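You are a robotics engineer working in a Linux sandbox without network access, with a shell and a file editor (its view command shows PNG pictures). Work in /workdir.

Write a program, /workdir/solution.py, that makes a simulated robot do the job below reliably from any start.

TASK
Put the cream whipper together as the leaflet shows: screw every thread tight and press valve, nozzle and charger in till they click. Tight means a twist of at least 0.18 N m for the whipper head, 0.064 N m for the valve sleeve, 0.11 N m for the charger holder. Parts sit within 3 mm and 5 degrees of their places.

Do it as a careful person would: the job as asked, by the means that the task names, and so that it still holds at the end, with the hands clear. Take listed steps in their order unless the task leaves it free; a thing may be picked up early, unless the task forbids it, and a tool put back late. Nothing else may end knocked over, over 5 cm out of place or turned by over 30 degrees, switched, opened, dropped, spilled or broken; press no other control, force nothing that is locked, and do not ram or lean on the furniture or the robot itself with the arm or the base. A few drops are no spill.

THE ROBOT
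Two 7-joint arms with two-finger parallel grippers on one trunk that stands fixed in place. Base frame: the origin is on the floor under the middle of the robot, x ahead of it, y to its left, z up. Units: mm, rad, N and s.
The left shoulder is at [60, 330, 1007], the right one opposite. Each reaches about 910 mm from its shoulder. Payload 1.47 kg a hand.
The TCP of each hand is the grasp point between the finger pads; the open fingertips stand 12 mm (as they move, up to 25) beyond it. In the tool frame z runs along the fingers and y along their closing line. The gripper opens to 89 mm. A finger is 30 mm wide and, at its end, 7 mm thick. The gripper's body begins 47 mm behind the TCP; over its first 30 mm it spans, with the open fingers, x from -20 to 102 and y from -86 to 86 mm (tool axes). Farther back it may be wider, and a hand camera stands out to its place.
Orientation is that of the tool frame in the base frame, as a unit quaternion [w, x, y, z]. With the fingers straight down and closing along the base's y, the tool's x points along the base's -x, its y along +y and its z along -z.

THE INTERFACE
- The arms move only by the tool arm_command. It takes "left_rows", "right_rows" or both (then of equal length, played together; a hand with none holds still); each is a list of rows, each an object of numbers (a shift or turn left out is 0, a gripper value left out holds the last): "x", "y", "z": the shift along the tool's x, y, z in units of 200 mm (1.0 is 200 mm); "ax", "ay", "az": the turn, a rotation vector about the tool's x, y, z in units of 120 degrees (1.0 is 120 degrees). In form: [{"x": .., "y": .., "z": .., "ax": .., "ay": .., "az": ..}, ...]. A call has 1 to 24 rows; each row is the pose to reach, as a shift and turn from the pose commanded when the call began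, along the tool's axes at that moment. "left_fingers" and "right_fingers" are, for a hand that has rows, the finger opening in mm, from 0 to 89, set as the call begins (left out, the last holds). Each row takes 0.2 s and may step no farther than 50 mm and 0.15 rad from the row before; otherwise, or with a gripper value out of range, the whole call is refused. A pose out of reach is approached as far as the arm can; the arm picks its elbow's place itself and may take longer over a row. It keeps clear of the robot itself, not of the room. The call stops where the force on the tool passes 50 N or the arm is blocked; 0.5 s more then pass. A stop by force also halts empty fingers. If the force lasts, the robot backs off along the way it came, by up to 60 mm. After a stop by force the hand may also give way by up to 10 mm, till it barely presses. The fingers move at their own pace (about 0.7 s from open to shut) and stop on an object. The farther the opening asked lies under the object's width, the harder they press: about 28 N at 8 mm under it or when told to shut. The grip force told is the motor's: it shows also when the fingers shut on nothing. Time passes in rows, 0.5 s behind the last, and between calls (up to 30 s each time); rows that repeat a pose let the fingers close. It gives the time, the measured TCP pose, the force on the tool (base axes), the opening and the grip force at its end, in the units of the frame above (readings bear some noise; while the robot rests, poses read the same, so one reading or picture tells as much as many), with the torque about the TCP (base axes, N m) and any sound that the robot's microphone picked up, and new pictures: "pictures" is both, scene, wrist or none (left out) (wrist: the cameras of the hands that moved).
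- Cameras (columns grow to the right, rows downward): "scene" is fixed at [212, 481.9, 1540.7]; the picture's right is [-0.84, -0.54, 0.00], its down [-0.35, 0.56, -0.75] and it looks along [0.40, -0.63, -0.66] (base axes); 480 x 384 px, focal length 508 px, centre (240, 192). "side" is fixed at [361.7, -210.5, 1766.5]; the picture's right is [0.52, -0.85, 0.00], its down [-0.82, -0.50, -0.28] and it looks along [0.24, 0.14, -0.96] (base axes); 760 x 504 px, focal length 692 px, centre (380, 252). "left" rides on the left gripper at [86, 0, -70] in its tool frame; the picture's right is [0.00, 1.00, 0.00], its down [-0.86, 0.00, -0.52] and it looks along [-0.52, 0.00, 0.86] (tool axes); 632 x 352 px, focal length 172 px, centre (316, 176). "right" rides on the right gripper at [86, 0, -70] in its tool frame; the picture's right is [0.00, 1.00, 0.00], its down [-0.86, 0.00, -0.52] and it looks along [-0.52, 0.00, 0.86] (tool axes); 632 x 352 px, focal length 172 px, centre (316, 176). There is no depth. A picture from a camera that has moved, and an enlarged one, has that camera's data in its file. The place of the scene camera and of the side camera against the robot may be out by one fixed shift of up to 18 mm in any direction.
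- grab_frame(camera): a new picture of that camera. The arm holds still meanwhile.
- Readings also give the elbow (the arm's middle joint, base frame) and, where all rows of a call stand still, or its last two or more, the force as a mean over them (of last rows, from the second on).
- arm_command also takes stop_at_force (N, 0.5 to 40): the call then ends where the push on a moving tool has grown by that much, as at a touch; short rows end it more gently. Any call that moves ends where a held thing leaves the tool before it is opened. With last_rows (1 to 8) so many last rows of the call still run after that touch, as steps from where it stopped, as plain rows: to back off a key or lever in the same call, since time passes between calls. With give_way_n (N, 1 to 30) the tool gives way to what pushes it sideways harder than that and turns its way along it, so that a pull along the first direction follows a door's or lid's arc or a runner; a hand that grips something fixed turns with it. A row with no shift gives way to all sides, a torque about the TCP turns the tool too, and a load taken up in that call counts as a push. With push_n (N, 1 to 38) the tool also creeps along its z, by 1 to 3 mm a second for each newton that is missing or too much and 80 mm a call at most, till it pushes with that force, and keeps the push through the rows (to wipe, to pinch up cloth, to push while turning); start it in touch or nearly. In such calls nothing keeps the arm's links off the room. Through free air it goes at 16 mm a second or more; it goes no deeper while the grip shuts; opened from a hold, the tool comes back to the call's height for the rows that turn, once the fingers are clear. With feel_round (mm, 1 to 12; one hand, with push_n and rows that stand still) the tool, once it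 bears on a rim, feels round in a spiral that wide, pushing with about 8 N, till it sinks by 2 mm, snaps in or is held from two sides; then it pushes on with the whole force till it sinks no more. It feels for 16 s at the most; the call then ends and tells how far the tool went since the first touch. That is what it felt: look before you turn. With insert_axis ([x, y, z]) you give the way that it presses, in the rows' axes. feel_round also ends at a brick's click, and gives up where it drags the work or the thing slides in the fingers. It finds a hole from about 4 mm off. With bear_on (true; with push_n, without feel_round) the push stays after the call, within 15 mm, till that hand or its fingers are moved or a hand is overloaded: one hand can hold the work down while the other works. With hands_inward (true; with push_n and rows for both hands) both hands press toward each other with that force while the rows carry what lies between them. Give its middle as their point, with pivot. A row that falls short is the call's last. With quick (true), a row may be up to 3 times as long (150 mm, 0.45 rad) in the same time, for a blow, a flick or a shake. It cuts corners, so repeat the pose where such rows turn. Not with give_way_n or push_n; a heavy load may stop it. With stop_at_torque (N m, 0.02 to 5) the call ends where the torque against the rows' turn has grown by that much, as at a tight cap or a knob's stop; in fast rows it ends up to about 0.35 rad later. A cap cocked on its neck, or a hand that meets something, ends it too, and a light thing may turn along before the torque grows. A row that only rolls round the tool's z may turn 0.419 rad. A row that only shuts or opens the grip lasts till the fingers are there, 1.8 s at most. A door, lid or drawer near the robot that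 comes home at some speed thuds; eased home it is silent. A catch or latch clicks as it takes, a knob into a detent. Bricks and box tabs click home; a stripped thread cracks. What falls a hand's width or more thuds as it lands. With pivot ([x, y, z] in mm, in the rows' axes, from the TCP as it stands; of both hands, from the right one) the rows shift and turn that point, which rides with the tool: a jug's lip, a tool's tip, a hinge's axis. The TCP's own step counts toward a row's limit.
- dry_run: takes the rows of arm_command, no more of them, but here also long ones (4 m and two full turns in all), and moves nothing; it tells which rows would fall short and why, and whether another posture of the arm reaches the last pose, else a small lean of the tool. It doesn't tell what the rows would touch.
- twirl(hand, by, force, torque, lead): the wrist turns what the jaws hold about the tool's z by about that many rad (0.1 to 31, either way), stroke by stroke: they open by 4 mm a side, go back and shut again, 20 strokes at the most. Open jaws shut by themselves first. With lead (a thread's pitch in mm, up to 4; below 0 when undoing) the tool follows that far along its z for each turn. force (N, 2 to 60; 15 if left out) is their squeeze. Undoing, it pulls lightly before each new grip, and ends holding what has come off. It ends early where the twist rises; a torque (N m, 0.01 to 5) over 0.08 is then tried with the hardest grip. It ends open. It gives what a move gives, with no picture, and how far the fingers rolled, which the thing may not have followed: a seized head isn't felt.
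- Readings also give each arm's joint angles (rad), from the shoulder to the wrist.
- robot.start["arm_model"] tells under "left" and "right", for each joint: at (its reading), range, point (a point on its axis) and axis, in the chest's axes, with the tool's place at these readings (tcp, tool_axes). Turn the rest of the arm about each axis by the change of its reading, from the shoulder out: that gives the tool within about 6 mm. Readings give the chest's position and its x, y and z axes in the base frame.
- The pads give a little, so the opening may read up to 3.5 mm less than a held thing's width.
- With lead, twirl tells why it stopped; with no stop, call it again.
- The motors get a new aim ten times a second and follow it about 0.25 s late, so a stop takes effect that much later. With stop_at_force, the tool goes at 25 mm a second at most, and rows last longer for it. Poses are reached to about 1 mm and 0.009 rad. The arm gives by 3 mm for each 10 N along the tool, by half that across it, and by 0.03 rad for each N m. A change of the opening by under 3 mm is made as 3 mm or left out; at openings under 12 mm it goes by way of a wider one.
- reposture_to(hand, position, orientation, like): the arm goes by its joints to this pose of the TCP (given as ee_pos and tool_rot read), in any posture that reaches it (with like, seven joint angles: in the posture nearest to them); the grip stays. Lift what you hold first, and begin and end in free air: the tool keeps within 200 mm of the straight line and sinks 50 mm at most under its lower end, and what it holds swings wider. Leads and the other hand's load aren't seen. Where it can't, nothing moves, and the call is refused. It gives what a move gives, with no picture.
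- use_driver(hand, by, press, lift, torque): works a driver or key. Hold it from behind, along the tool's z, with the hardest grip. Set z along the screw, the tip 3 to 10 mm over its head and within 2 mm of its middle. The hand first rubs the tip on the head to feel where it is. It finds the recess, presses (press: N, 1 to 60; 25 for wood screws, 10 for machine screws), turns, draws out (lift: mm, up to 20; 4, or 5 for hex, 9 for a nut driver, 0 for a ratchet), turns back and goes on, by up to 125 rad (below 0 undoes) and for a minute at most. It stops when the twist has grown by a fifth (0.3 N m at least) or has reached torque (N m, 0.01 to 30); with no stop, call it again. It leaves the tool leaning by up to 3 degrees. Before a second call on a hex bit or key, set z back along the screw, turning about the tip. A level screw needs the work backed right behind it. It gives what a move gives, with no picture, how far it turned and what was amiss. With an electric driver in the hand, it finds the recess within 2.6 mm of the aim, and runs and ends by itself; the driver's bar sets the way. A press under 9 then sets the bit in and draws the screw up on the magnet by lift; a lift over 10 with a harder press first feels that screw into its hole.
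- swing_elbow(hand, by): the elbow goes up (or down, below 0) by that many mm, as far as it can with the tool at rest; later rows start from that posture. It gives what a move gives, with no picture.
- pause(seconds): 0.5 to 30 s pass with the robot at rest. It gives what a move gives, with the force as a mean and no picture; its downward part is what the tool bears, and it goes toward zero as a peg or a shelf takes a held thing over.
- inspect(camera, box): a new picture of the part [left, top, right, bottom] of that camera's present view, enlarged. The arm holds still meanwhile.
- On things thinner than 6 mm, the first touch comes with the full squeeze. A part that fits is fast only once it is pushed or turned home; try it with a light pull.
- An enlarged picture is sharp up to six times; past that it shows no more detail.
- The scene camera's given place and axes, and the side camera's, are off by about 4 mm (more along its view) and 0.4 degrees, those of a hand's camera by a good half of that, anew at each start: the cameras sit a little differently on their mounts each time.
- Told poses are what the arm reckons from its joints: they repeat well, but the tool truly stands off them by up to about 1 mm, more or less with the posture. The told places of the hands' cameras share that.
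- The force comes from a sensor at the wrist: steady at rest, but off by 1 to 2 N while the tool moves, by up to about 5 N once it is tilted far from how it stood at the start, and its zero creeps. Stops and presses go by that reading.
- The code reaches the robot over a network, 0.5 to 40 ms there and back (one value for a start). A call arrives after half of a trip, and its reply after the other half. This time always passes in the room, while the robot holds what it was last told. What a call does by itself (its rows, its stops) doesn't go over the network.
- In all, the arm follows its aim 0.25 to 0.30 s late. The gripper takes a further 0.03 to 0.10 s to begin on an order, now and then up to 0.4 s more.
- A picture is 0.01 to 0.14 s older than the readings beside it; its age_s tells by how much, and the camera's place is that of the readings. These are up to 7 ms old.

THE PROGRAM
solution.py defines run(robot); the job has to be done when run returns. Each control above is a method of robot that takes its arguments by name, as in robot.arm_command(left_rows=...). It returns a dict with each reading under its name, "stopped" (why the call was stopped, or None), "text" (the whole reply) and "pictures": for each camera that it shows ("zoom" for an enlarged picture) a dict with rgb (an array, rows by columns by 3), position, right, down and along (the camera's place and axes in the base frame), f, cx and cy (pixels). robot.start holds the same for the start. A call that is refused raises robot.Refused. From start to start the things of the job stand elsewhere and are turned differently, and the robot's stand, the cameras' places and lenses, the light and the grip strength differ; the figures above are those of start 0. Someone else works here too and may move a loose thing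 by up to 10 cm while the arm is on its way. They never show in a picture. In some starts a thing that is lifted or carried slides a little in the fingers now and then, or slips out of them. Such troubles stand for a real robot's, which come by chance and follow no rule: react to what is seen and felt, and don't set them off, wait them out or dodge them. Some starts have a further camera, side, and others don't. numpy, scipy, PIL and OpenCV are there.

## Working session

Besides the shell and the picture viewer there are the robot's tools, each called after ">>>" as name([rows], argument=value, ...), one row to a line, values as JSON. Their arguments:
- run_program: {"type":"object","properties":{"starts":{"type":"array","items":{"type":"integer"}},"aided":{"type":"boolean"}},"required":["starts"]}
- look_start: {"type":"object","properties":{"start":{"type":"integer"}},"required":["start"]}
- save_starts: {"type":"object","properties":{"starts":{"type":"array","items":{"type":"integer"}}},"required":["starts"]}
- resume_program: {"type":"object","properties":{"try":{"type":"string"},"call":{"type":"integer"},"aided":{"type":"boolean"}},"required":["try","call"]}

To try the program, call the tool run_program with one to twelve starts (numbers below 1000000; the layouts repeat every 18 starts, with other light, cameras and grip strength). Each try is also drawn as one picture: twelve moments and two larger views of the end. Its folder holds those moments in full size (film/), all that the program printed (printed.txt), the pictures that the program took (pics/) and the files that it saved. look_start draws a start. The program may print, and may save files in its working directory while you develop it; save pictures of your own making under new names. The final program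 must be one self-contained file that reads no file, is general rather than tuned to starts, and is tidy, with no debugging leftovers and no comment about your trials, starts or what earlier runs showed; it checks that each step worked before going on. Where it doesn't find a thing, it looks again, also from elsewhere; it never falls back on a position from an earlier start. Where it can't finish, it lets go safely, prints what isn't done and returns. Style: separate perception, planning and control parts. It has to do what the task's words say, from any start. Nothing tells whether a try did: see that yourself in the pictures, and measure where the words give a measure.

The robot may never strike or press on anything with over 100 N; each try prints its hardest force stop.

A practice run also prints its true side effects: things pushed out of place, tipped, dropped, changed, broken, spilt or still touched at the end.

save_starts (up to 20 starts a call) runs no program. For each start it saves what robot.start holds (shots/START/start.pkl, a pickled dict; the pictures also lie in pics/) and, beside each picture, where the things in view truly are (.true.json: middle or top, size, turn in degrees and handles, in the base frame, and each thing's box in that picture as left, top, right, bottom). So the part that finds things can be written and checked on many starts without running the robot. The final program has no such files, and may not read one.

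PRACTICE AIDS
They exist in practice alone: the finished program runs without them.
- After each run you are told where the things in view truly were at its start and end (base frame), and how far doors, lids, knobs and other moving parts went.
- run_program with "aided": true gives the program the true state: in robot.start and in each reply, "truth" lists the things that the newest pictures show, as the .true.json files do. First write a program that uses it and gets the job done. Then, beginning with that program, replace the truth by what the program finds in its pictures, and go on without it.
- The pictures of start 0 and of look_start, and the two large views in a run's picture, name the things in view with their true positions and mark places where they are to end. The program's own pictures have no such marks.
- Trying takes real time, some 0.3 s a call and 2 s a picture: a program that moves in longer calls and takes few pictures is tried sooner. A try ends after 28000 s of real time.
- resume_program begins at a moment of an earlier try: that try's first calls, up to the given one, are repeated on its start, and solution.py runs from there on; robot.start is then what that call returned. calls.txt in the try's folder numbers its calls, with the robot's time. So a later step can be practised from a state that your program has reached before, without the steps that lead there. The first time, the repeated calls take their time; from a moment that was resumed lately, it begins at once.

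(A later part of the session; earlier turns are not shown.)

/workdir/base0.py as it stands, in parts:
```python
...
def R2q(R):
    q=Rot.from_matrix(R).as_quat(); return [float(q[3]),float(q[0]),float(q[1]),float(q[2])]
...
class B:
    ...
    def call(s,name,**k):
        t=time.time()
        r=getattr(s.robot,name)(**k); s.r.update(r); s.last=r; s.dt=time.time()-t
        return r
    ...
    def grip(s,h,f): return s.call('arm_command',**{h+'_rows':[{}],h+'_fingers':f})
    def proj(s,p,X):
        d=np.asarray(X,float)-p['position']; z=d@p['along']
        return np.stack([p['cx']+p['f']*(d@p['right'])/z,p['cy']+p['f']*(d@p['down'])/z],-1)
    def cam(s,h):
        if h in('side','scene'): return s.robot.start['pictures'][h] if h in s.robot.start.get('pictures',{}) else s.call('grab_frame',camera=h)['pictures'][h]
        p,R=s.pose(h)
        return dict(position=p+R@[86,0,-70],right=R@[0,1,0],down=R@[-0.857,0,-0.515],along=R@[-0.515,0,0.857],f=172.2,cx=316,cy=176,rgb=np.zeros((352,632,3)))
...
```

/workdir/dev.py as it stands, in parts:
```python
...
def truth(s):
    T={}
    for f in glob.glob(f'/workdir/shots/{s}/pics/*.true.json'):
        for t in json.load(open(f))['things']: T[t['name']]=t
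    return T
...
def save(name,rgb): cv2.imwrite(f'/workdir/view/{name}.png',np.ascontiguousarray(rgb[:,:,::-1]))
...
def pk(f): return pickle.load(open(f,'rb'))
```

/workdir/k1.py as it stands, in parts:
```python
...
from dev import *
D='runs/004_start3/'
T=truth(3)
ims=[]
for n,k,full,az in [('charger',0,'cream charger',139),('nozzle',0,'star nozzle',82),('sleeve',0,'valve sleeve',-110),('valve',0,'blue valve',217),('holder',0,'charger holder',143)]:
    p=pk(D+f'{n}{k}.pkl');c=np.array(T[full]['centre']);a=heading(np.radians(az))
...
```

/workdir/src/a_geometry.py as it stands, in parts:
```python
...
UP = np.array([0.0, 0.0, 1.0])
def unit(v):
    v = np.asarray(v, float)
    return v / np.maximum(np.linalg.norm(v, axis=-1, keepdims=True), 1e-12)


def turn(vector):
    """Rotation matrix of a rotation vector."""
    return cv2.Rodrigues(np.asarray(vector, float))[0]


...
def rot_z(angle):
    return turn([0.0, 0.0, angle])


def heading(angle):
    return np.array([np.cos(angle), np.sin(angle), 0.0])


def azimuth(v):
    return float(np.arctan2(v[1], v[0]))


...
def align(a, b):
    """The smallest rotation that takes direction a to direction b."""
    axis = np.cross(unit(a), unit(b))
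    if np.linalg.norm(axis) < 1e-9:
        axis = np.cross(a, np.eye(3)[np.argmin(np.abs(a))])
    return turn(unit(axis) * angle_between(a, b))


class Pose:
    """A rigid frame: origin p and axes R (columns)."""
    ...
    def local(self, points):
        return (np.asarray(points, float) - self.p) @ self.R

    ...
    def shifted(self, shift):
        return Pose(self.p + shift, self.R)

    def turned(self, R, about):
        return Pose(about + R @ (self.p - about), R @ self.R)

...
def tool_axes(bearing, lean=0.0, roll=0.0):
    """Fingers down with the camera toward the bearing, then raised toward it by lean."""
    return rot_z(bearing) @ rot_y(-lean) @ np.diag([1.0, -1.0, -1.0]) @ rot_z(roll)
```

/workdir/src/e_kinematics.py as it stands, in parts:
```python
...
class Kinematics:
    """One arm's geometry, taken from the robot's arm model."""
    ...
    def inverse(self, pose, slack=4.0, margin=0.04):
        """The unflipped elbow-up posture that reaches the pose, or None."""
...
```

View /workdir/view/a.png

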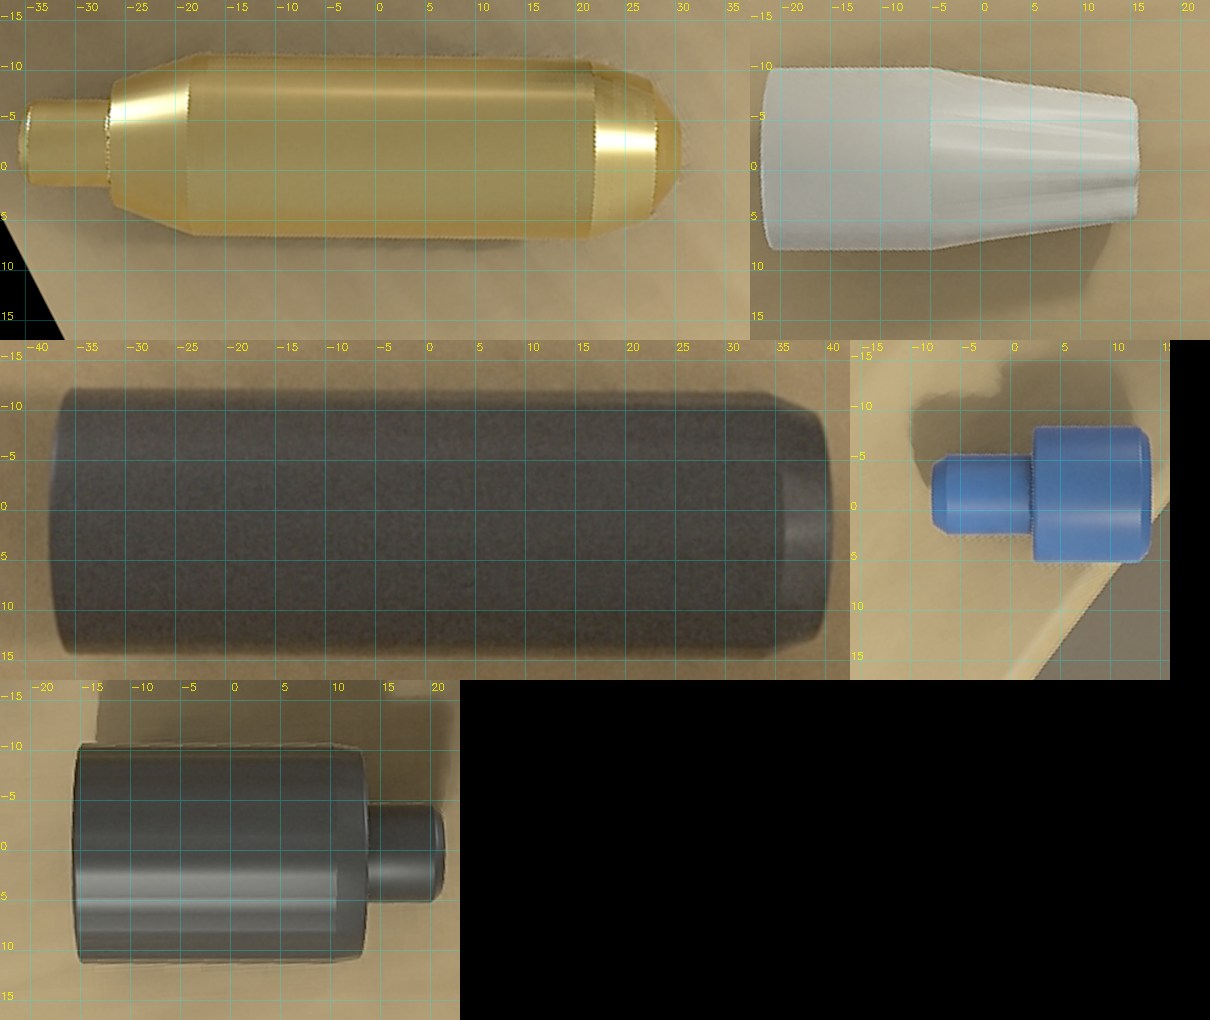

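View /workdir/view/b.png

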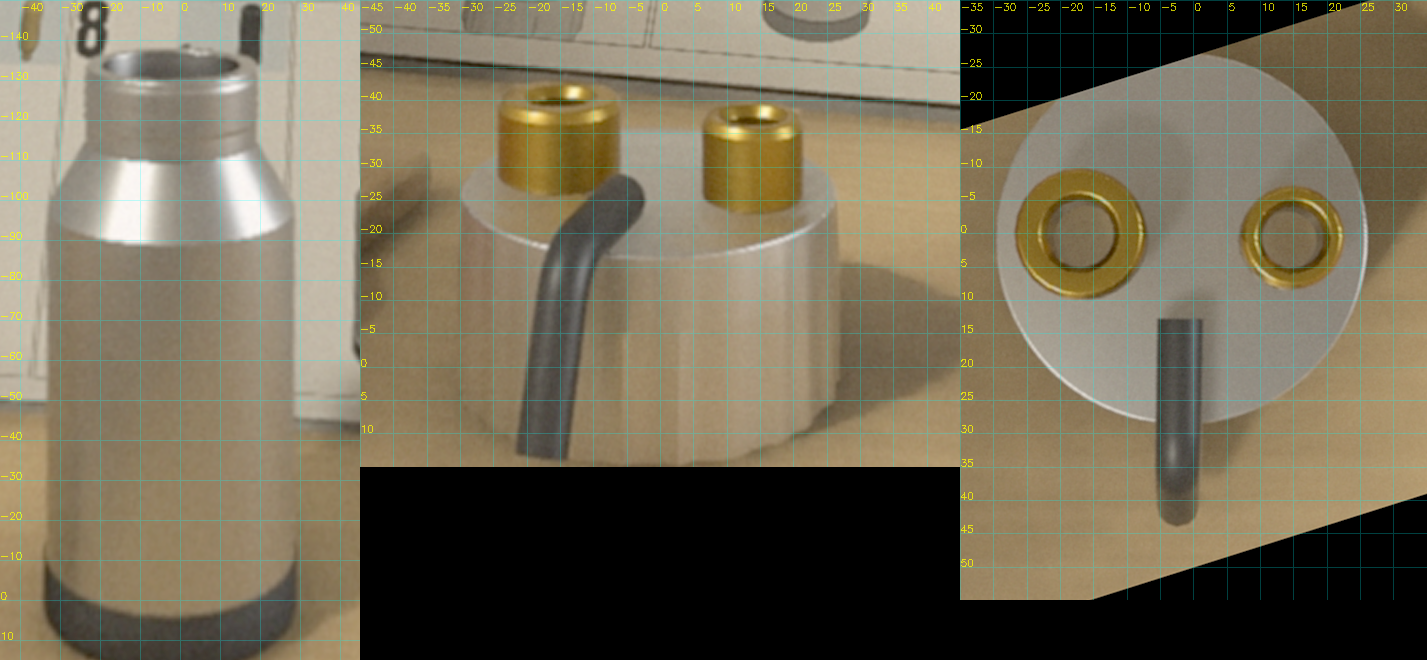

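```bash
cd /workdir; cat > src/b_shapes.py <<'EOF'
from a_geometry import *
# ---8<---
class Solid:
    """A body of revolution given by (height, radius) rings, placed in its part's frame."""

    def __init__(self, rings, origin=(0, 0, 0), axis=UP, creases=()):
        self.heights, self.radii = np.array(rings, float).T
        self.frame = Pose(origin, align(UP, np.asarray(axis, float)))
        self.creases = creases

    def distance(self, points):
        """Distance of points (part frame) from the surface, negative inside."""
        q = self.frame.local(points)
        radial = np.hypot(q[..., 0], q[..., 1]) - np.interp(q[..., 2], self.heights, self.radii)
        axial = np.maximum(self.heights[0] - q[..., 2], q[..., 2] - self.heights[-1])
        outside = np.hypot(np.maximum(radial, 0), np.maximum(axial, 0))
        return outside + np.minimum(np.maximum(radial, axial), 0)

    def edge_candidates(self, eye, spacing):
        """Points, tangents and outward directions of all curves that may show as an edge."""
        eye = self.frame.local(eye)
        rows = []
        rings = [(h, r, 0) for h, r in zip(self.heights, self.radii)] + [(h, r, 1) for h, r in self.creases]
        for height, radius, is_crease in rings:
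            angle = np.linspace(0, 2 * np.pi, max(10, int(2 * np.pi * radius / spacing)), endpoint=False)
            c, s, o = np.cos(angle), np.sin(angle), 0 * angle
            rows.append(np.stack([radius * c, radius * s, o + height, -s, c, o, c, s, o, o + is_crease], 1))
        for h0, h1, r0, r1 in zip(self.heights, self.heights[1:], self.radii, self.radii[1:]):
            cosine = (r0 + (r1 - r0) / (h1 - h0) * (eye[2] - h0)) / max(np.hypot(eye[0], eye[1]), 1e-6)
            if h1 - h0 < 0.9 * spacing or abs(cosine) >= 1:
                continue
            count = max(1, int((h1 - h0) / spacing))
            share = (np.arange(count) + 0.5) / count
            for sign in (1, -1):
                out = heading(azimuth(eye) + sign * np.arccos(cosine))
                a, b = r0 * out + h0 * UP, r1 * out + h1 * UP
                rest = np.tile(np.r_[unit(b - a), out, 0], (count, 1))
                rows.append(np.hstack([a + share[:, None] * (b - a), rest]))
        rows = np.vstack(rows)
        R = self.frame.R
        return self.frame(rows[:, :3]), rows[:, 3:6] @ R.T, rows[:, 6:9] @ R.T, rows[:, 9] > 0


def rod(start, end, radius):
    span = np.subtract(end, start)
    return Solid([(0, radius), (np.linalg.norm(span), radius)], start, unit(span))


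class Shape:
    """A part: its z axis points up when it sits on the whipper, its origin is at its lower end."""

    STEPS = np.geomspace(0.4, 90.0, 22)

    def __init__(self, name, colour, solids, round_=True):
        self.name, self.colour, self.solids, self.round = name, colour, solids, round_
        self.length = float(solids[0].heights[-1])
        self.radius = float(solids[0].radii.max())
        self.middle = 0.5 * self.length * UP

    def distance(self, points):
        return np.min([solid.distance(points) for solid in self.solids], axis=0)

    def hides(self, points, eye, sign=1.0):
        """Which points (part frame) have the part between them and the eye (or behind, sign -1)."""
        rays = points[:, None] + sign * self.STEPS[:, None] * unit(eye - points)[:, None]
        return self.distance(rays).min(axis=1) < -0.06

    def outline(self, pose, eye, spacing):
        """The visible edges from an eye point: points, tangents, outward directions, crease flags."""
        eye = pose.local(eye)
        found = []
        for solid in self.solids:
            points, tangents, outward, crease = solid.edge_candidates(eye, spacing)
            behind = points[:, None] - self.STEPS[:, None] * unit(eye - points)[:, None]
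            beyond = solid.distance(behind)
            on_outline = beyond.min(axis=1) > -0.06
            keep = (crease | on_outline) & ~self.hides(points, eye)
            normal = np.cross(tangents, unit(eye - points))
            probe = solid.distance(points + 0.3 * unit(normal)) - solid.distance(points - 0.3 * unit(normal))
            side = np.where(crease | (np.abs(probe) < 0.02), np.sum(normal * outward, 1), probe)
            outward = unit(normal) * np.where(side < 0, -1.0, 1.0)[:, None]
            found.append((points[keep], tangents[keep], outward[keep], crease[keep]))
        points, tangents, outward, crease = (np.concatenate(column) for column in zip(*found))
        return pose(points), tangents @ pose.R.T, outward @ pose.R.T, crease


VALVE_BOSS = np.array([-16.0, 0.0, 40.0])
CHARGER_BOSS = np.array([15.0, 0.0, 40.0])

BOTTLE = Shape('bottle', 'steel', [Solid([(0, 31), (100, 30.7), (118, 21), (135, 21)],
                                         creases=[(135, 17), (10, 31), (100, 30.7), (135, 21)])])
SEAL = Shape('seal', 'red', [Solid([(0, 16.3), (7, 16.5), (7.01, 21), (10, 21)], creases=[(10, 12.5)])])
HEAD = Shape('head', 'steel', [
    Solid([(0, 28), (28, 27.7)], creases=[(28, 27.7)]),
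    Solid([(-12, 7), (-0.8, 7), (0, 6.3)], VALVE_BOSS),
    Solid([(-12, 9), (-0.8, 9), (0, 8.3)], CHARGER_BOSS),
    rod((0, 12, 31), (0, 33, 33), 3.2),
    rod((0, 35, 30), (0, 45, 10), 3.2)], round_=False)
VALVE = Shape('valve', 'blue', [Solid([(0, 3), (1.3, 4), (10, 4), (10.01, 6.8), (21, 6.8), (22, 6)])])
SLEEVE = Shape('sleeve', 'black', [Solid([(0, 11), (25, 11), (28, 10.3), (28.01, 5), (35, 5), (36, 4.2)])])
NOZZLE = Shape('nozzle', 'white', [Solid([(0, 9), (16, 9), (36, 5.8)])])
CHARGER = Shape('charger', 'gold', [Solid([(0, 3.6), (0.7, 4.25), (8, 4.25), (8.01, 6), (16, 9), (56, 9),
                                           (62, 7), (65, 2.5)])])
HOLDER = Shape('holder', 'black', [Solid([(0, 13.3), (70, 13.3), (75, 11)])])
EOF
cat > src/c_fit.py <<'EOF'
from b_shapes import *
# ---8<---
class View:
    """One picture with its camera (x right, y down, z along the view)."""

    def __init__(self, picture, mount_error=None, blind=None):
        self.told = Pose(picture['position'], np.stack([picture[k] for k in ('right', 'down', 'along')], 1))
        self.told.R = Rotation.from_matrix(self.told.R).as_matrix()
        self.camera = self.told if mount_error is None else self.told * mount_error
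        self.f, self.centre = float(picture['f']), np.array([picture['cx'], picture['cy']], float) - 0.5
        self.rgb = np.asarray(picture['rgb'])
        self.log = np.log(cv2.GaussianBlur(self.rgb.astype(np.float32), (0, 0), 0.9) + 8.0)
        self.blind = blind
        self.maps = {}

    def project(self, points):
        q = self.camera.local(points)
        return self.centre + self.f * q[..., :2] / np.maximum(q[..., 2:], 1.0)

    def rays(self, pixels):
        q = (np.asarray(pixels, float) - self.centre) / self.f
        return unit(np.concatenate([q, np.ones_like(q[..., :1])], -1) @ self.camera.R.T)

    def on_level(self, pixels, height):
        rays = self.rays(pixels)
        return self.camera.p + rays * (height - self.camera.p[2]) / rays[..., 2:]

    def sees(self, pixels, border=3):
        height, width = self.rgb.shape[:2]
        u, v = pixels[..., 0], pixels[..., 1]
        inside = (u > border) & (u < width - 1 - border) & (v > border) & (v < height - 1 - border)
        return inside

    @staticmethod
    def sample(image, pixels):
        grid = np.asarray(pixels, np.float32).reshape(len(pixels), -1, 2)
        values = cv2.remap(image, grid, None, cv2.INTER_LINEAR, borderMode=cv2.BORDER_REPLICATE)
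        return values.reshape(np.shape(pixels)[:-1] + image.shape[2:])
EOF
cat > k2.py <<'EOF'
import sys; sys.path.insert(0,'src')
from c_fit import *
from dev import *
np.set_printoptions(precision=2,suppress=True)
def edges(view,shape,pose,reach,spacing=1.0):
    P,T,O,C=shape.outline(pose,view.camera.p,spacing)
    uv=view.project(P); ok=view.sees(uv); P,T,O,uv=P[ok],T[ok],O[ok],uv[ok]
    t=unit(view.project(P+0.1*T)-uv); n=np.stack([t[:,1],-t[:,0]],1); n*=np.sign(np.sum(n*(view.project(P+0.1*O)-uv),1))[:,None]
    s=np.arange(-reach-1,reach+2)
    prof=np.mean([view.sample(view.log,uv[:,None]+s[None,:,None]*n[:,None]+k*t[:,None]) for k in(-2,0,2)],0)
    g=np.linalg.norm(prof[:,2:]-prof[:,:-2],axis=2); sc=g*np.exp(-0.5*(s[1:-1]/reach*1.3)**2)
    i=np.clip(sc.argmax(1),1,g.shape[1]-2);r=np.arange(len(i));a,b,c=g[r,i-1],g[r,i],g[r,i+1]
    off=s[1:-1][i]+np.clip(0.5*(a-c)/np.minimum(a-2*b+c,-1e-6),-0.5,0.5)
    return P,n,uv+off[:,None]*n,b
def draw(view,shape,pose):
    im=(255*(view.rgb/255.)**0.7).astype(np.uint8)
    for u in view.project(shape.outline(pose,view.camera.p,1.2)[0]): cv2.circle(im,tuple(np.round(u*16).astype(int)),10,(0,255,0),-1,cv2.LINE_AA,4)
    return im
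def fit(views,shape,pose,reaches=(20,14,8,5,4,3,3),free=False):
    sh=np.zeros((len(views),2))
    for reach in reaches:
        E=[edges(v,shape,pose,reach) for v in views]; c=pose(shape.middle)
        def res(x):
            M=Pose([0,0,0]).turned(turn(x[3:6]/50),c).shifted(x[:3]);out=[]
            for k,(v,(P,n,q,g)) in enumerate(zip(views,E)):
                out.append(np.sum(n*(v.project(M(P))+x[6+2*k:8+2*k]-q),1)*np.minimum(g/0.1,1))
            return np.concatenate(out+[x[:6]*0.05,x[6:]*(0.3 if free else 30)])
        r=least_squares(res,np.zeros(6+2*len(views)),loss='cauchy',f_scale=max(0.5,reach/6));x=r.x
        pose=Pose([0,0,0]).turned(turn(x[3:6]/50),c).shifted(x[:3])*pose
        for k,v in enumerate(views): v.centre=v.centre+x[6+2*k:8+2*k]; sh[k]+=x[6+2*k:8+2*k]
    return pose,np.median(np.abs(r.fun)),sh
if __name__=='__main__':
    D='runs/004_start3/';T=truth(3);ims=[]
    for sh,full,az in [(CHARGER,'cream charger',139),(NOZZLE,'star nozzle',82),(SLEEVE,'valve sleeve',-110),(VALVE,'blue valve',217),(HOLDER,'charger holder',143),(SEAL,'red seal',None),(HEAD,'whipper head',None),(BOTTLE,'whipper bottle',None)]:
        V=[View(pk(D+f'{sh.name}{k}.pkl')) for k in ((0,1,2) if sh not in(HEAD,BOTTLE) else (0,1,3) if sh is HEAD else (1,2,3))]
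        R=np.eye(3) if az is None else align(UP,heading(np.radians(az)))
        c=np.array(T[full]['centre'])
        pose=Pose(c-R@sh.middle,R) if sh is not HEAD else Pose([673,-138,780],rot_z(np.radians(89)))
        pose,e,s=fit(V,sh,pose,(30,25,20,14,8,5,4,3,3),True)
        print(sh.name,pose(sh.middle)-c,pose.z,round(e,2),s.ravel())
        ims+=[draw(v,sh,pose)[:,66:566] for v in V]
    save('a',grid([ims[i] for i in (0,1,3,5,6,7,9,11,13,15,16,18,19,20,23)],3))
EOF
python3 k2.py
```

```text
charger [-3.28 -1.64 -0.99] [-0.75  0.66  0.01] 0.25 [  2.89 -16.21  18.04 -15.87  -0.19  -7.93]
nozzle [-0.32 -0.4   2.12] [0.14 0.99 0.  ] 0.26 [13.93 -0.17 11.17  8.26 22.24  5.6 ]
sleeve [-1.34  1.12 -1.37] [-0.34 -0.94  0.01] 0.33 [ 21.03  -5.57  21.75  -4.86  22.86 -12.37]
valve [ 0.31 -2.07 -4.78] [-0.8  -0.6   0.01] 0.39 [  9.64   6.41   5.37 -11.97  18.89 -11.87]
holder [-0.57  0.93 -2.38] [-0.8  0.6  0. ] 0.29 [-4.67 -1.84 -4.88 -5.32 -6.82 -5.27]
seal [ 1.4   1.19 -2.65] [ 0.01 -0.    1.  ] 0.21 [ -4.5   10.09 -13.78   0.24   1.34  -3.4 ]
head [13.28 -0.6  -5.32] [-0.02 -0.01  1.  ] 0.51 [-18.56  19.02 -21.13  12.04 -11.19   8.29]
bottle [3.03 0.52 0.62] [-0.02 -0.    1.  ] 0.49 [-8.75  3.82 -3.08  4.87 -3.66  2.69]
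```

View /workdir/view/a.png

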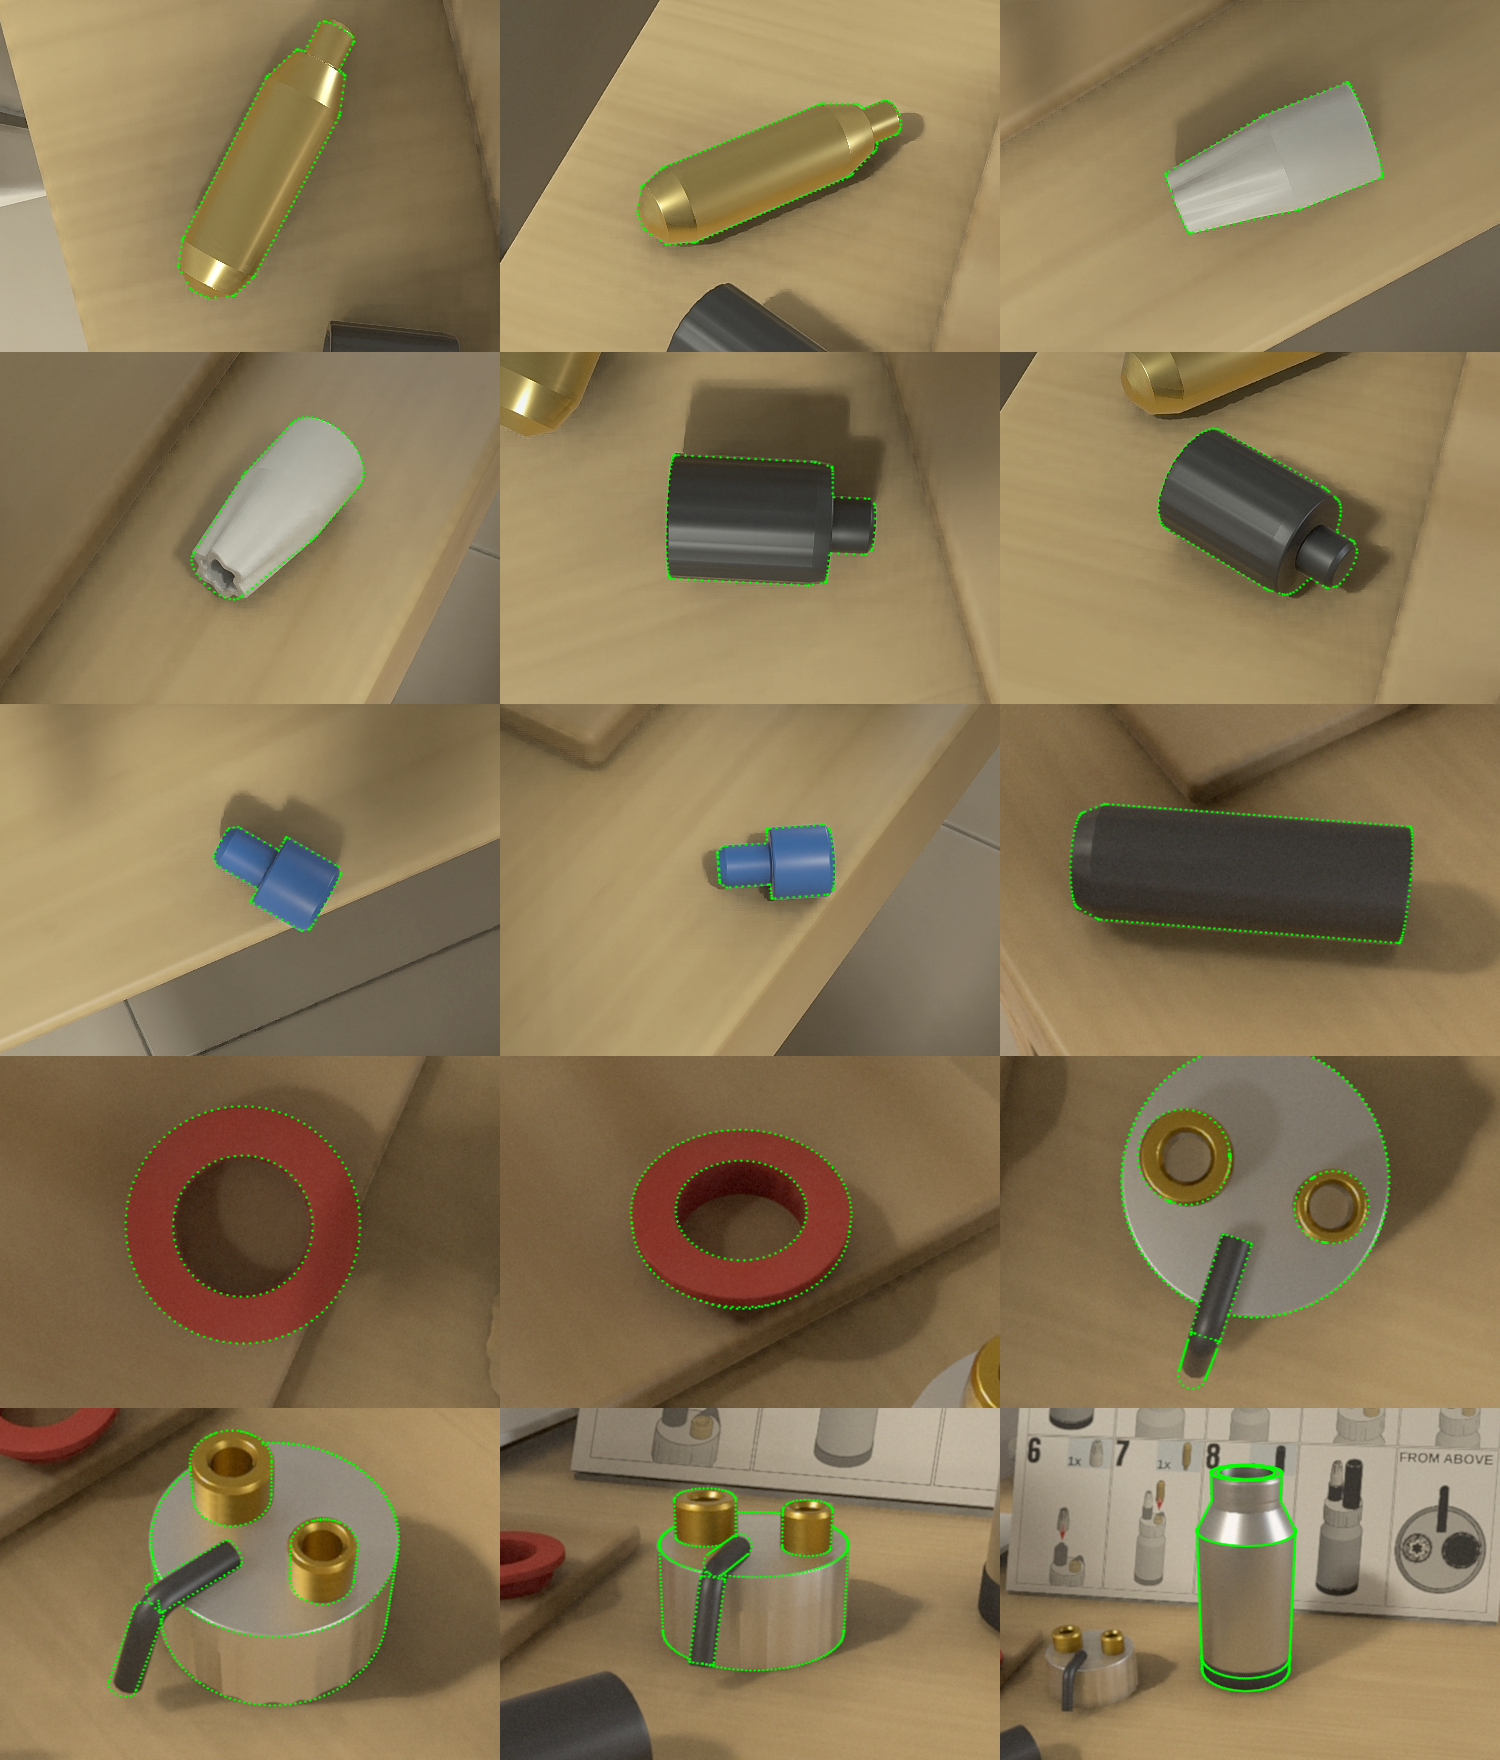

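```bash
cd /workdir; cat > solution.py <<'EOF'
import sys; sys.path[:0]=['/workdir','/workdir/src']
from base0 import B,R2q,pickle,time
from e_kinematics import *
np.set_printoptions(precision=3,suppress=True)
def run(robot):
    b=B(robot); s=robot.start
    K={h:Kinematics(s['arm_model'][h],Pose(s['chest position'],np.array(s['chest axes']).T)) for h in('left','right')}
    def go(h,p,R):
        q=K[h].inverse(Pose(p,R))
        if q is None: print('no ik',h,p); return None
        try: return b.call('reposture_to',hand=h,position=[float(v) for v in p],orientation=R2q(R),like=[float(v) for v in q])
        except robot.Refused as e: print('refused',e)
    D={}
    def shot(h,box):
        r=b.call('inspect',camera=h,box=[float(v) for v in box]); p=r['pictures']['zoom']; p['tcp']=b.pose(h); p['w']=b.r[h+'_grip_width']; 
        for t in r.get('truth',[]): T[t['name'].split()[-1]]=t
        return p
    def at(h,X,z):
        u,v=b.proj(b.cam(h),X); w,hh=316/z,176/z; u=np.clip(u,w,632-w); v=np.clip(v,hh,352-hh); return shot(h,[u-w,v-hh,u+w,v+hh])
    T={}
    go('left',[380,260,1155],tool_axes(0,0.35))
    go('right',[455,-150,1155],tool_axes(0,0.35))
    go('left',[455,130,1155],tool_axes(0,0.35))
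    for h in('right','left'):
        z=4.4;w,hh=632/z,352/z
        D[h+'_full']=shot(h,[0,0,632,352])
        D[h+'_tiles']=[shot(h,[316+(i-1.5)*w,j*hh,316+(i-.5)*w,(j+1)*hh]) for j in range(3) for i in range(3)]
        D[h+'_fingers']=[]
        for f in (89,30):
            b.grip(h,f); p,R=b.pose(h)
            D[h+'_fingers']+=[at(h,p+R@[0,sg*f/2,5 if f==89 else 15],4) for sg in ((1,-1) if f==89 else (0,))]
        b.grip(h,89)
    D['truth']=dict(T)
    for h,o in(('right','left'),('left','right')):
        go(o,[330,K[o].shoulder[1],1120],tool_axes(0,0.2))
        n=min(['seal','valve','nozzle'],key=lambda n:np.linalg.norm(np.array(T[n]['centre'])-K[h].shoulder) if n in T else 1e9)
        X=np.array(T[n]['centre']); az=azimuth(X-K[h].shoulder); D[h+'_cal']=[];D[h+'_target']=n
        for bearing,lean,roll,off,dist in [(0,0.4,0,0.4,270),(1.5,0,0,0.4,270),(-1.5,0,0,0.4,270),(-2.6,0,0,0.4,270),(2.6,0,0,0.4,270),(0,0.9,0,0.3,300),(0,0.3,0,0.1,420),(0,0.6,1.2,0.3,300)]:
            R=tool_axes(az+bearing,lean,roll); ray=R@[-np.sin(off),0,np.cos(off)]
            p=X-ray*dist-R@[86,0,-70]
            if go(h,p,R): D[h+'_cal'].append(at(h,X,6))
    pickle.dump(D,open('data.pkl','wb'))
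EOF
```

```text
(no output)
```

>>> run_program(starts=[0,1,2,3,4,5,6,7,8], aided=true)

```text
start 0: the program ran to its end; ended at 64 s after 63 calls; force stops 0; side effects: none; picture: runs/006_start0/film.png
truly, at the start (base frame, mm): whipper bottle middle [659.0, -172.0, 847.0], turned -69.0 degrees; red seal middle [489.0, -59.0, 785.0], turned 77.0 degrees; whipper head middle [666.0, -51.0, 802.0], turned -10.0 degrees; blue valve middle [707.0, 148.0, 787.0], turned 72.0 degrees; valve sleeve middle [546.0, -48.0, 791.0], turned -157.0 degrees; star nozzle middle [686.0, 213.0, 788.0], turned 165.0 degrees; cream charger middle [561.0, 47.0, 799.0], turned 178.0 degrees; charger holder middle [647.0, 53.0, 804.0], turned -111.0 degrees; whipper parts board middle [595.0, 75.0, 794.0], turned -90.0 degrees
truly, at the end (base frame, mm): whipper bottle middle [659.0, -172.0, 847.0], turned -69.0 degrees; red seal middle [489.0, -59.0, 785.0], turned 77.0 degrees; whipper head middle [666.0, -51.0, 802.0], turned -10.0 degrees; blue valve middle [707.0, 148.0, 787.0], turned 72.0 degrees; valve sleeve middle [546.0, -48.0, 791.0], turned -157.0 degrees; star nozzle middle [686.0, 213.0, 788.0], turned 165.0 degrees; cream charger middle [561.0, 47.0, 799.0], turned 178.0 degrees; charger holder middle [647.0, 53.0, 804.0], turned -111.0 degrees; whipper parts board middle [595.0, 75.0, 794.0], turned -90.0 degrees
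truly, parts that move: kitchen scale tare button slides from 0 (shut) to 2 (open) mm: -0 at the start, -0 to -0 on the way, -0 at the end
no ik right [ 346.946 -148.726  921.722]
no ik left [364.539  53.87  921.722]
no ik left [397.329  20.792 964.312]

start 1: the program ran to its end; ended at 65 s after 63 calls; force stops 0; side effects: none; picture: runs/006_start1/film.png
truly, at the start (base frame, mm): whipper bottle middle [708.0, -292.0, 847.0], turned -96.0 degrees; red seal middle [531.0, -135.0, 785.0], turned -108.0 degrees; whipper head middle [686.0, -177.0, 800.0], turned 105.0 degrees; blue valve middle [600.0, -190.0, 787.0], turned 87.0 degrees; valve sleeve middle [693.0, 129.0, 791.0], turned 126.0 degrees; star nozzle middle [609.0, 109.0, 788.0], turned 143.0 degrees; cream charger middle [542.0, 27.0, 789.0], turned 171.0 degrees; charger holder middle [726.0, 74.0, 803.0], turned 98.0 degrees; whipper parts board middle [648.0, -33.0, 794.0], turned -91.0 degrees
truly, at the end (base frame, mm): whipper bottle middle [708.0, -292.0, 847.0], turned -96.0 degrees; red seal middle [531.0, -135.0, 785.0], turned -108.0 degrees; whipper head middle [686.0, -177.0, 800.0], turned 105.0 degrees; blue valve middle [600.0, -190.0, 787.0], turned 87.0 degrees; valve sleeve middle [693.0, 129.0, 791.0], turned 126.0 degrees; star nozzle middle [609.0, 109.0, 788.0], turned 143.0 degrees; cream charger middle [542.0, 27.0, 789.0], turned 171.0 degrees; charger holder middle [726.0, 74.0, 803.0], turned 98.0 degrees; whipper parts board middle [648.0, -33.0, 794.0], turned -91.0 degrees
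truly, parts that move: kitchen scale tare button slides from 0 (shut) to 2 (open) mm: -0 at the start, -0 to -0 on the way, -0 at the end
no ik right [ 375.759 -199.267  921.722]
no ik left [453.138 171.746 924.722]
no ik left [495.359 152.081 967.312]

start 2: the program ran to its end; ended at 64 s after 65 calls; force stops 0; side effects: none; picture: runs/006_start2/film.png
truly, at the start (base frame, mm): whipper bottle middle [611.0, -212.0, 847.0], turned -86.0 degrees; red seal middle [491.0, -156.0, 785.0], turned 5.0 degrees; whipper head middle [612.0, -6.0, 810.0], turned 124.0 degrees; blue valve middle [466.0, 182.0, 787.0], turned 81.0 degrees; valve sleeve middle [671.0, -84.0, 791.0], turned 152.0 degrees; star nozzle middle [465.0, 89.0, 798.0], turned -19.0 degrees; cream charger middle [553.0, 183.0, 789.0], turned -9.0 degrees; charger holder middle [660.0, 106.0, 793.0], turned -13.0 degrees; whipper parts board middle [545.0, 25.0, 794.0], turned -90.0 degrees; kitchen scale tare button middle [704.0, 65.0, 799.0], slid to -0.0 (shut 0.0, open 2.0); kitchen scale middle [790.0, 120.0, 789.0], turned -90.0 degrees
truly, at the end (base frame, mm): whipper bottle middle [611.0, -212.0, 847.0], turned -86.0 degrees; red seal middle [491.0, -156.0, 785.0], turned 5.0 degrees; whipper head middle [612.0, -6.0, 810.0], turned 124.0 degrees; blue valve middle [466.0, 182.0, 787.0], turned 81.0 degrees; valve sleeve middle [671.0, -84.0, 791.0], turned 152.0 degrees; star nozzle middle [465.0, 89.0, 798.0], turned -19.0 degrees; cream charger middle [553.0, 183.0, 789.0], turned -9.0 degrees; charger holder middle [660.0, 106.0, 793.0], turned -13.0 degrees; whipper parts board middle [545.0, 25.0, 794.0], turned -90.0 degrees; kitchen scale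 tare button middle [704.0, 65.0, 799.0], slid to -0.0 (shut 0.0, open 2.0)
truly, parts that move: kitchen scale tare button slides from 0 (shut) to 2 (open) mm: -0 at the start, -0 to -0 on the way, -0 at the end; freezer door turns from 0 (shut) to 112 (open) degrees: 0 at the start, 0 to 0 on the way, 0 at the end
no ik right [ 335.189 -218.874  921.722]
no ik left [308.134 239.519 923.722]

start 3: the program ran to its end; ended at 65 s after 63 calls; force stops 0; side effects: none; picture: runs/006_start3/film.png
truly, at the start (base frame, mm): whipper bottle middle [711.0, -235.0, 847.0], turned -111.0 degrees; red seal middle [662.0, -58.0, 795.0], turned 132.0 degrees; whipper head middle [664.0, -138.0, 800.0], turned 89.0 degrees; blue valve middle [511.0, 136.0, 787.0], turned 127.0 degrees; valve sleeve middle [618.0, 160.0, 791.0], turned -20.0 degrees; star nozzle middle [531.0, 66.0, 788.0], turned -8.0 degrees; cream charger middle [671.0, 179.0, 789.0], turned -131.0 degrees; charger holder middle [556.0, -113.0, 794.0], turned -127.0 degrees; whipper parts board middle [645.0, 27.0, 794.0], turned -89.0 degrees
truly, at the end (base frame, mm): whipper bottle middle [711.0, -235.0, 847.0], turned -111.0 degrees; red seal middle [662.0, -58.0, 795.0], turned 132.0 degrees; whipper head middle [664.0, -138.0, 800.0], turned 89.0 degrees; blue valve middle [511.0, 136.0, 787.0], turned 127.0 degrees; valve sleeve middle [618.0, 160.0, 791.0], turned -20.0 degrees; star nozzle middle [531.0, 66.0, 788.0], turned -8.0 degrees; cream charger middle [671.0, 179.0, 789.0], turned -131.0 degrees; charger holder middle [556.0, -113.0, 794.0], turned -127.0 degrees; whipper parts board middle [645.0, 27.0, 794.0], turned -89.0 degrees
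truly, parts that move: kitchen scale tare button slides from 0 (shut) to 2 (open) mm: -0 at the start, -0 to -0 on the way, -0 at the end
no ik right [402.401 -42.132 924.722]
no ik right [439.593 -14.094 967.312]
no ik left [356.663 202.409 923.722]

start 4: the program ran to its end; ended at 61 s after 63 calls; force stops 0; side effects: none; picture: runs/006_start4/film.png
truly, at the start (base frame, mm): whipper bottle middle [620.0, -285.0, 847.0], turned -76.0 degrees; red seal middle [636.0, -163.0, 785.0], turned 90.0 degrees; whipper head middle [479.0, -123.0, 807.0], turned -8.0 degrees; blue valve middle [704.0, -163.0, 787.0], turned 74.0 degrees; valve sleeve middle [580.0, 22.0, 801.0], turned -10.0 degrees; star nozzle middle [510.0, 118.0, 788.0], turned 118.0 degrees; cream charger middle [541.0, -10.0, 799.0], turned 0.0 degrees; charger holder middle [487.0, -225.0, 794.0], turned -142.0 degrees; whipper parts board middle [572.0, -16.0, 794.0], turned -91.0 degrees
truly, at the end (base frame, mm): whipper bottle middle [620.0, -285.0, 847.0], turned -76.0 degrees; red seal middle [636.0, -163.0, 785.0], turned 90.0 degrees; whipper head middle [479.0, -123.0, 807.0], turned -8.0 degrees; blue valve middle [704.0, -163.0, 787.0], turned 74.0 degrees; valve sleeve middle [580.0, 22.0, 801.0], turned -10.0 degrees; star nozzle middle [510.0, 118.0, 788.0], turned 118.0 degrees; cream charger middle [541.0, -10.0, 799.0], turned 0.0 degrees; charger holder middle [487.0, -225.0, 794.0], turned -142.0 degrees; whipper parts board middle [572.0, -16.0, 794.0], turned -91.0 degrees; kitchen scale tare button middle [754.0, 15.0, 799.0], slid to -0.0 (shut 0.0, open 2.0)
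truly, parts that move: freezer door turns from 0 (shut) to 112 (open) degrees: 0 at the start, 0 to 0 on the way, 0 at the end; kitchen scale tare button slides from 0 (shut) to 2 (open) mm: -0 at the start, -0 to -0 on the way, -0 at the end
no ik right [ 474.617 -209.752  921.722]
no ik right [ 519.98  -199.188  964.312]
no ik left [358.014 189.627 924.722]

start 5: the program ran to its end; ended at 66 s after 65 calls; force stops 0; side effects: none; picture: runs/006_start5/film.png
truly, at the start (base frame, mm): whipper bottle middle [597.0, -176.0, 847.0], turned -92.0 degrees; red seal middle [518.0, -201.0, 785.0], turned -20.0 degrees; whipper head middle [630.0, 11.0, 810.0], turned -134.0 degrees; blue valve middle [631.0, 234.0, 787.0], turned 110.0 degrees; valve sleeve middle [523.0, -108.0, 791.0], turned -73.0 degrees; star nozzle middle [444.0, 79.0, 788.0], turned -178.0 degrees; cream charger middle [674.0, -72.0, 789.0], turned 147.0 degrees; charger holder middle [570.0, 236.0, 794.0], turned 71.0 degrees; whipper parts board middle [545.0, 75.0, 794.0], turned -90.0 degrees; kitchen scale tare button middle [704.0, 115.0, 799.0], slid to -0.0 (shut 0.0, open 2.0)
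truly, at the end (base frame, mm): whipper bottle middle [597.0, -176.0, 847.0], turned -92.0 degrees; red seal middle [518.0, -201.0, 785.0], turned -20.0 degrees; whipper head middle [630.0, 11.0, 810.0], turned -134.0 degrees; blue valve middle [631.0, 234.0, 787.0], turned 110.0 degrees; valve sleeve middle [523.0, -108.0, 791.0], turned -73.0 degrees; star nozzle middle [444.0, 79.0, 788.0], turned -178.0 degrees; cream charger middle [674.0, -72.0, 789.0], turned 147.0 degrees; charger holder middle [570.0, 236.0, 794.0], turned 71.0 degrees; whipper parts board middle [545.0, 75.0, 794.0], turned -90.0 degrees; kitchen scale tare button middle [704.0, 115.0, 799.0], slid to -0.0 (shut 0.0, open 2.0)
truly, parts that move: kitchen scale tare button slides from 0 (shut) to 2 (open) mm: -0 at the start, -0 to -0 on the way, -0 at the end
no ik right [ 356.283 -246.582  921.722]
no ik left [303.349 170.911 924.722]

start 6: the program ran to its end; ended at 63 s after 63 calls; force stops 0; side effects: none; picture: runs/006_start6/film.png
truly, at the start (base frame, mm): whipper bottle middle [670.0, -124.0, 847.0], turned -111.0 degrees; red seal middle [560.0, -31.0, 785.0], turned 66.0 degrees; whipper head middle [528.0, 120.0, 804.0], turned 134.0 degrees; blue valve middle [750.0, 128.0, 787.0], turned -7.0 degrees; valve sleeve middle [688.0, -23.0, 791.0], turned -22.0 degrees; star nozzle middle [576.0, 259.0, 788.0], turned 96.0 degrees; cream charger middle [700.0, 267.0, 789.0], turned 145.0 degrees; charger holder middle [646.0, 157.0, 803.0], turned -113.0 degrees
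truly, at the end (base frame, mm): whipper bottle middle [670.0, -124.0, 847.0], turned -111.0 degrees; red seal middle [560.0, -31.0, 785.0], turned 66.0 degrees; whipper head middle [528.0, 120.0, 804.0], turned 134.0 degrees; blue valve middle [750.0, 128.0, 787.0], turned -7.0 degrees; valve sleeve middle [688.0, -23.0, 791.0], turned -22.0 degrees; star nozzle middle [576.0, 259.0, 788.0], turned 96.0 degrees; cream charger middle [700.0, 267.0, 789.0], turned 145.0 degrees; charger holder middle [646.0, 157.0, 803.0], turned -113.0 degrees; whipper parts board middle [645.0, 125.0, 794.0], turned -90.0 degrees; kitchen scale tare button middle [804.0, 165.0, 799.0], slid to -0.0 (shut 0.0, open 2.0)
truly, parts that move: kitchen scale tare button slides from 0 (shut) to 2 (open) mm: -0 at the start, -0 to -0 on the way, -0 at the end
no ik right [ 415.786 -117.211  921.722]
no ik right [456.977 -95.471 964.312]
no ik left [409.554 281.935 924.722]

start 7: the program ran to its end; ended at 69 s after 63 calls; force stops 0; side effects: none; picture: runs/006_start7/film.png
truly, at the start (base frame, mm): whipper bottle middle [625.0, -49.0, 847.0], turned -75.0 degrees; red seal middle [621.0, 66.0, 793.0], turned -4.0 degrees; whipper head middle [509.0, -66.0, 800.0], turned 162.0 degrees; blue valve middle [738.0, 184.0, 787.0], turned -56.0 degrees; valve sleeve middle [461.0, 224.0, 791.0], turned 8.0 degrees; star nozzle middle [491.0, 189.0, 788.0], turned -150.0 degrees; cream charger middle [546.0, 267.0, 799.0], turned -105.0 degrees; charger holder middle [702.0, 275.0, 793.0], turned -15.0 degrees; whipper parts board middle [595.0, 175.0, 794.0], turned -90.0 degrees
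truly, at the end (base frame, mm): whipper bottle middle [625.0, -49.0, 847.0], turned -75.0 degrees; red seal middle [621.0, 66.0, 793.0], turned -4.0 degrees; whipper head middle [509.0, -66.0, 800.0], turned 162.0 degrees; blue valve middle [738.0, 184.0, 787.0], turned -56.0 degrees; valve sleeve middle [461.0, 224.0, 791.0], turned 8.0 degrees; star nozzle middle [491.0, 189.0, 788.0], turned -150.0 degrees; cream charger middle [546.0, 267.0, 799.0], turned -105.0 degrees; charger holder middle [702.0, 275.0, 793.0], turned -15.0 degrees; whipper parts board middle [595.0, 175.0, 794.0], turned -90.0 degrees; kitchen scale tare button middle [754.0, 215.0, 799.0], slid to -0.0 (shut 0.0, open 2.0)
truly, parts that move: kitchen scale tare button slides from 0 (shut) to 2 (open) mm: -0 at the start, -0 to -0 on the way, -0 at the end
no ik right [383.664  59.736 924.722]
no ik right [415.281  93.937 967.312]
no ik left [331.315 241.256 924.722]

start 8: the program ran to its end; ended at 65 s after 63 calls; force stops 0; side effects: none; picture: runs/006_start8/film.png
truly, at the start (base frame, mm): whipper bottle middle [657.0, -213.0, 847.0], turned -80.0 degrees; red seal middle [575.0, 6.0, 791.0], turned 95.0 degrees; whipper head middle [742.0, -81.0, 806.0], turned 175.0 degrees; blue valve middle [661.0, 90.0, 797.0], turned 51.0 degrees; valve sleeve middle [742.0, -169.0, 791.0], turned -178.0 degrees; star nozzle middle [553.0, 181.0, 788.0], turned 74.0 degrees; cream charger middle [581.0, -121.0, 789.0], turned -98.0 degrees; charger holder middle [677.0, 172.0, 794.0], turned 178.0 degrees; freezer door middle [718.0, 608.0, 1265.0], turned to 0.0 degrees (shut 0.0, open 112.0)
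truly, at the end (base frame, mm): whipper bottle middle [657.0, -213.0, 847.0], turned -80.0 degrees; red seal middle [575.0, 6.0, 791.0], turned 95.0 degrees; whipper head middle [742.0, -81.0, 806.0], turned 175.0 degrees; blue valve middle [661.0, 90.0, 797.0], turned 51.0 degrees; valve sleeve middle [742.0, -169.0, 791.0], turned -178.0 degrees; star nozzle middle [553.0, 181.0, 788.0], turned 74.0 degrees; cream charger middle [581.0, -121.0, 789.0], turned -98.0 degrees; charger holder middle [677.0, 172.0, 794.0], turned 178.0 degrees; whipper parts board middle [671.0, 26.0, 794.0], turned -95.0 degrees; kitchen scale tare button middle [804.0, 65.0, 799.0], slid to -0.0 (shut 0.0, open 2.0)
truly, parts that move: freezer door turns from 0 (shut) to 112 (open) degrees: 0 at the start, 0 to 0 on the way, 0 at the end; kitchen scale tare button slides from 0 (shut) to 2 (open) mm: -0 at the start, -0 to -0 on the way, -0 at the end
no ik right [434.257 -85.77  927.722]
no ik right [474.57  -62.44  970.312]
no ik left [392.2   229.719 924.722]
```

```bash
cd /workdir; cp solution.py collect1.py
```

```text
(no output)
```

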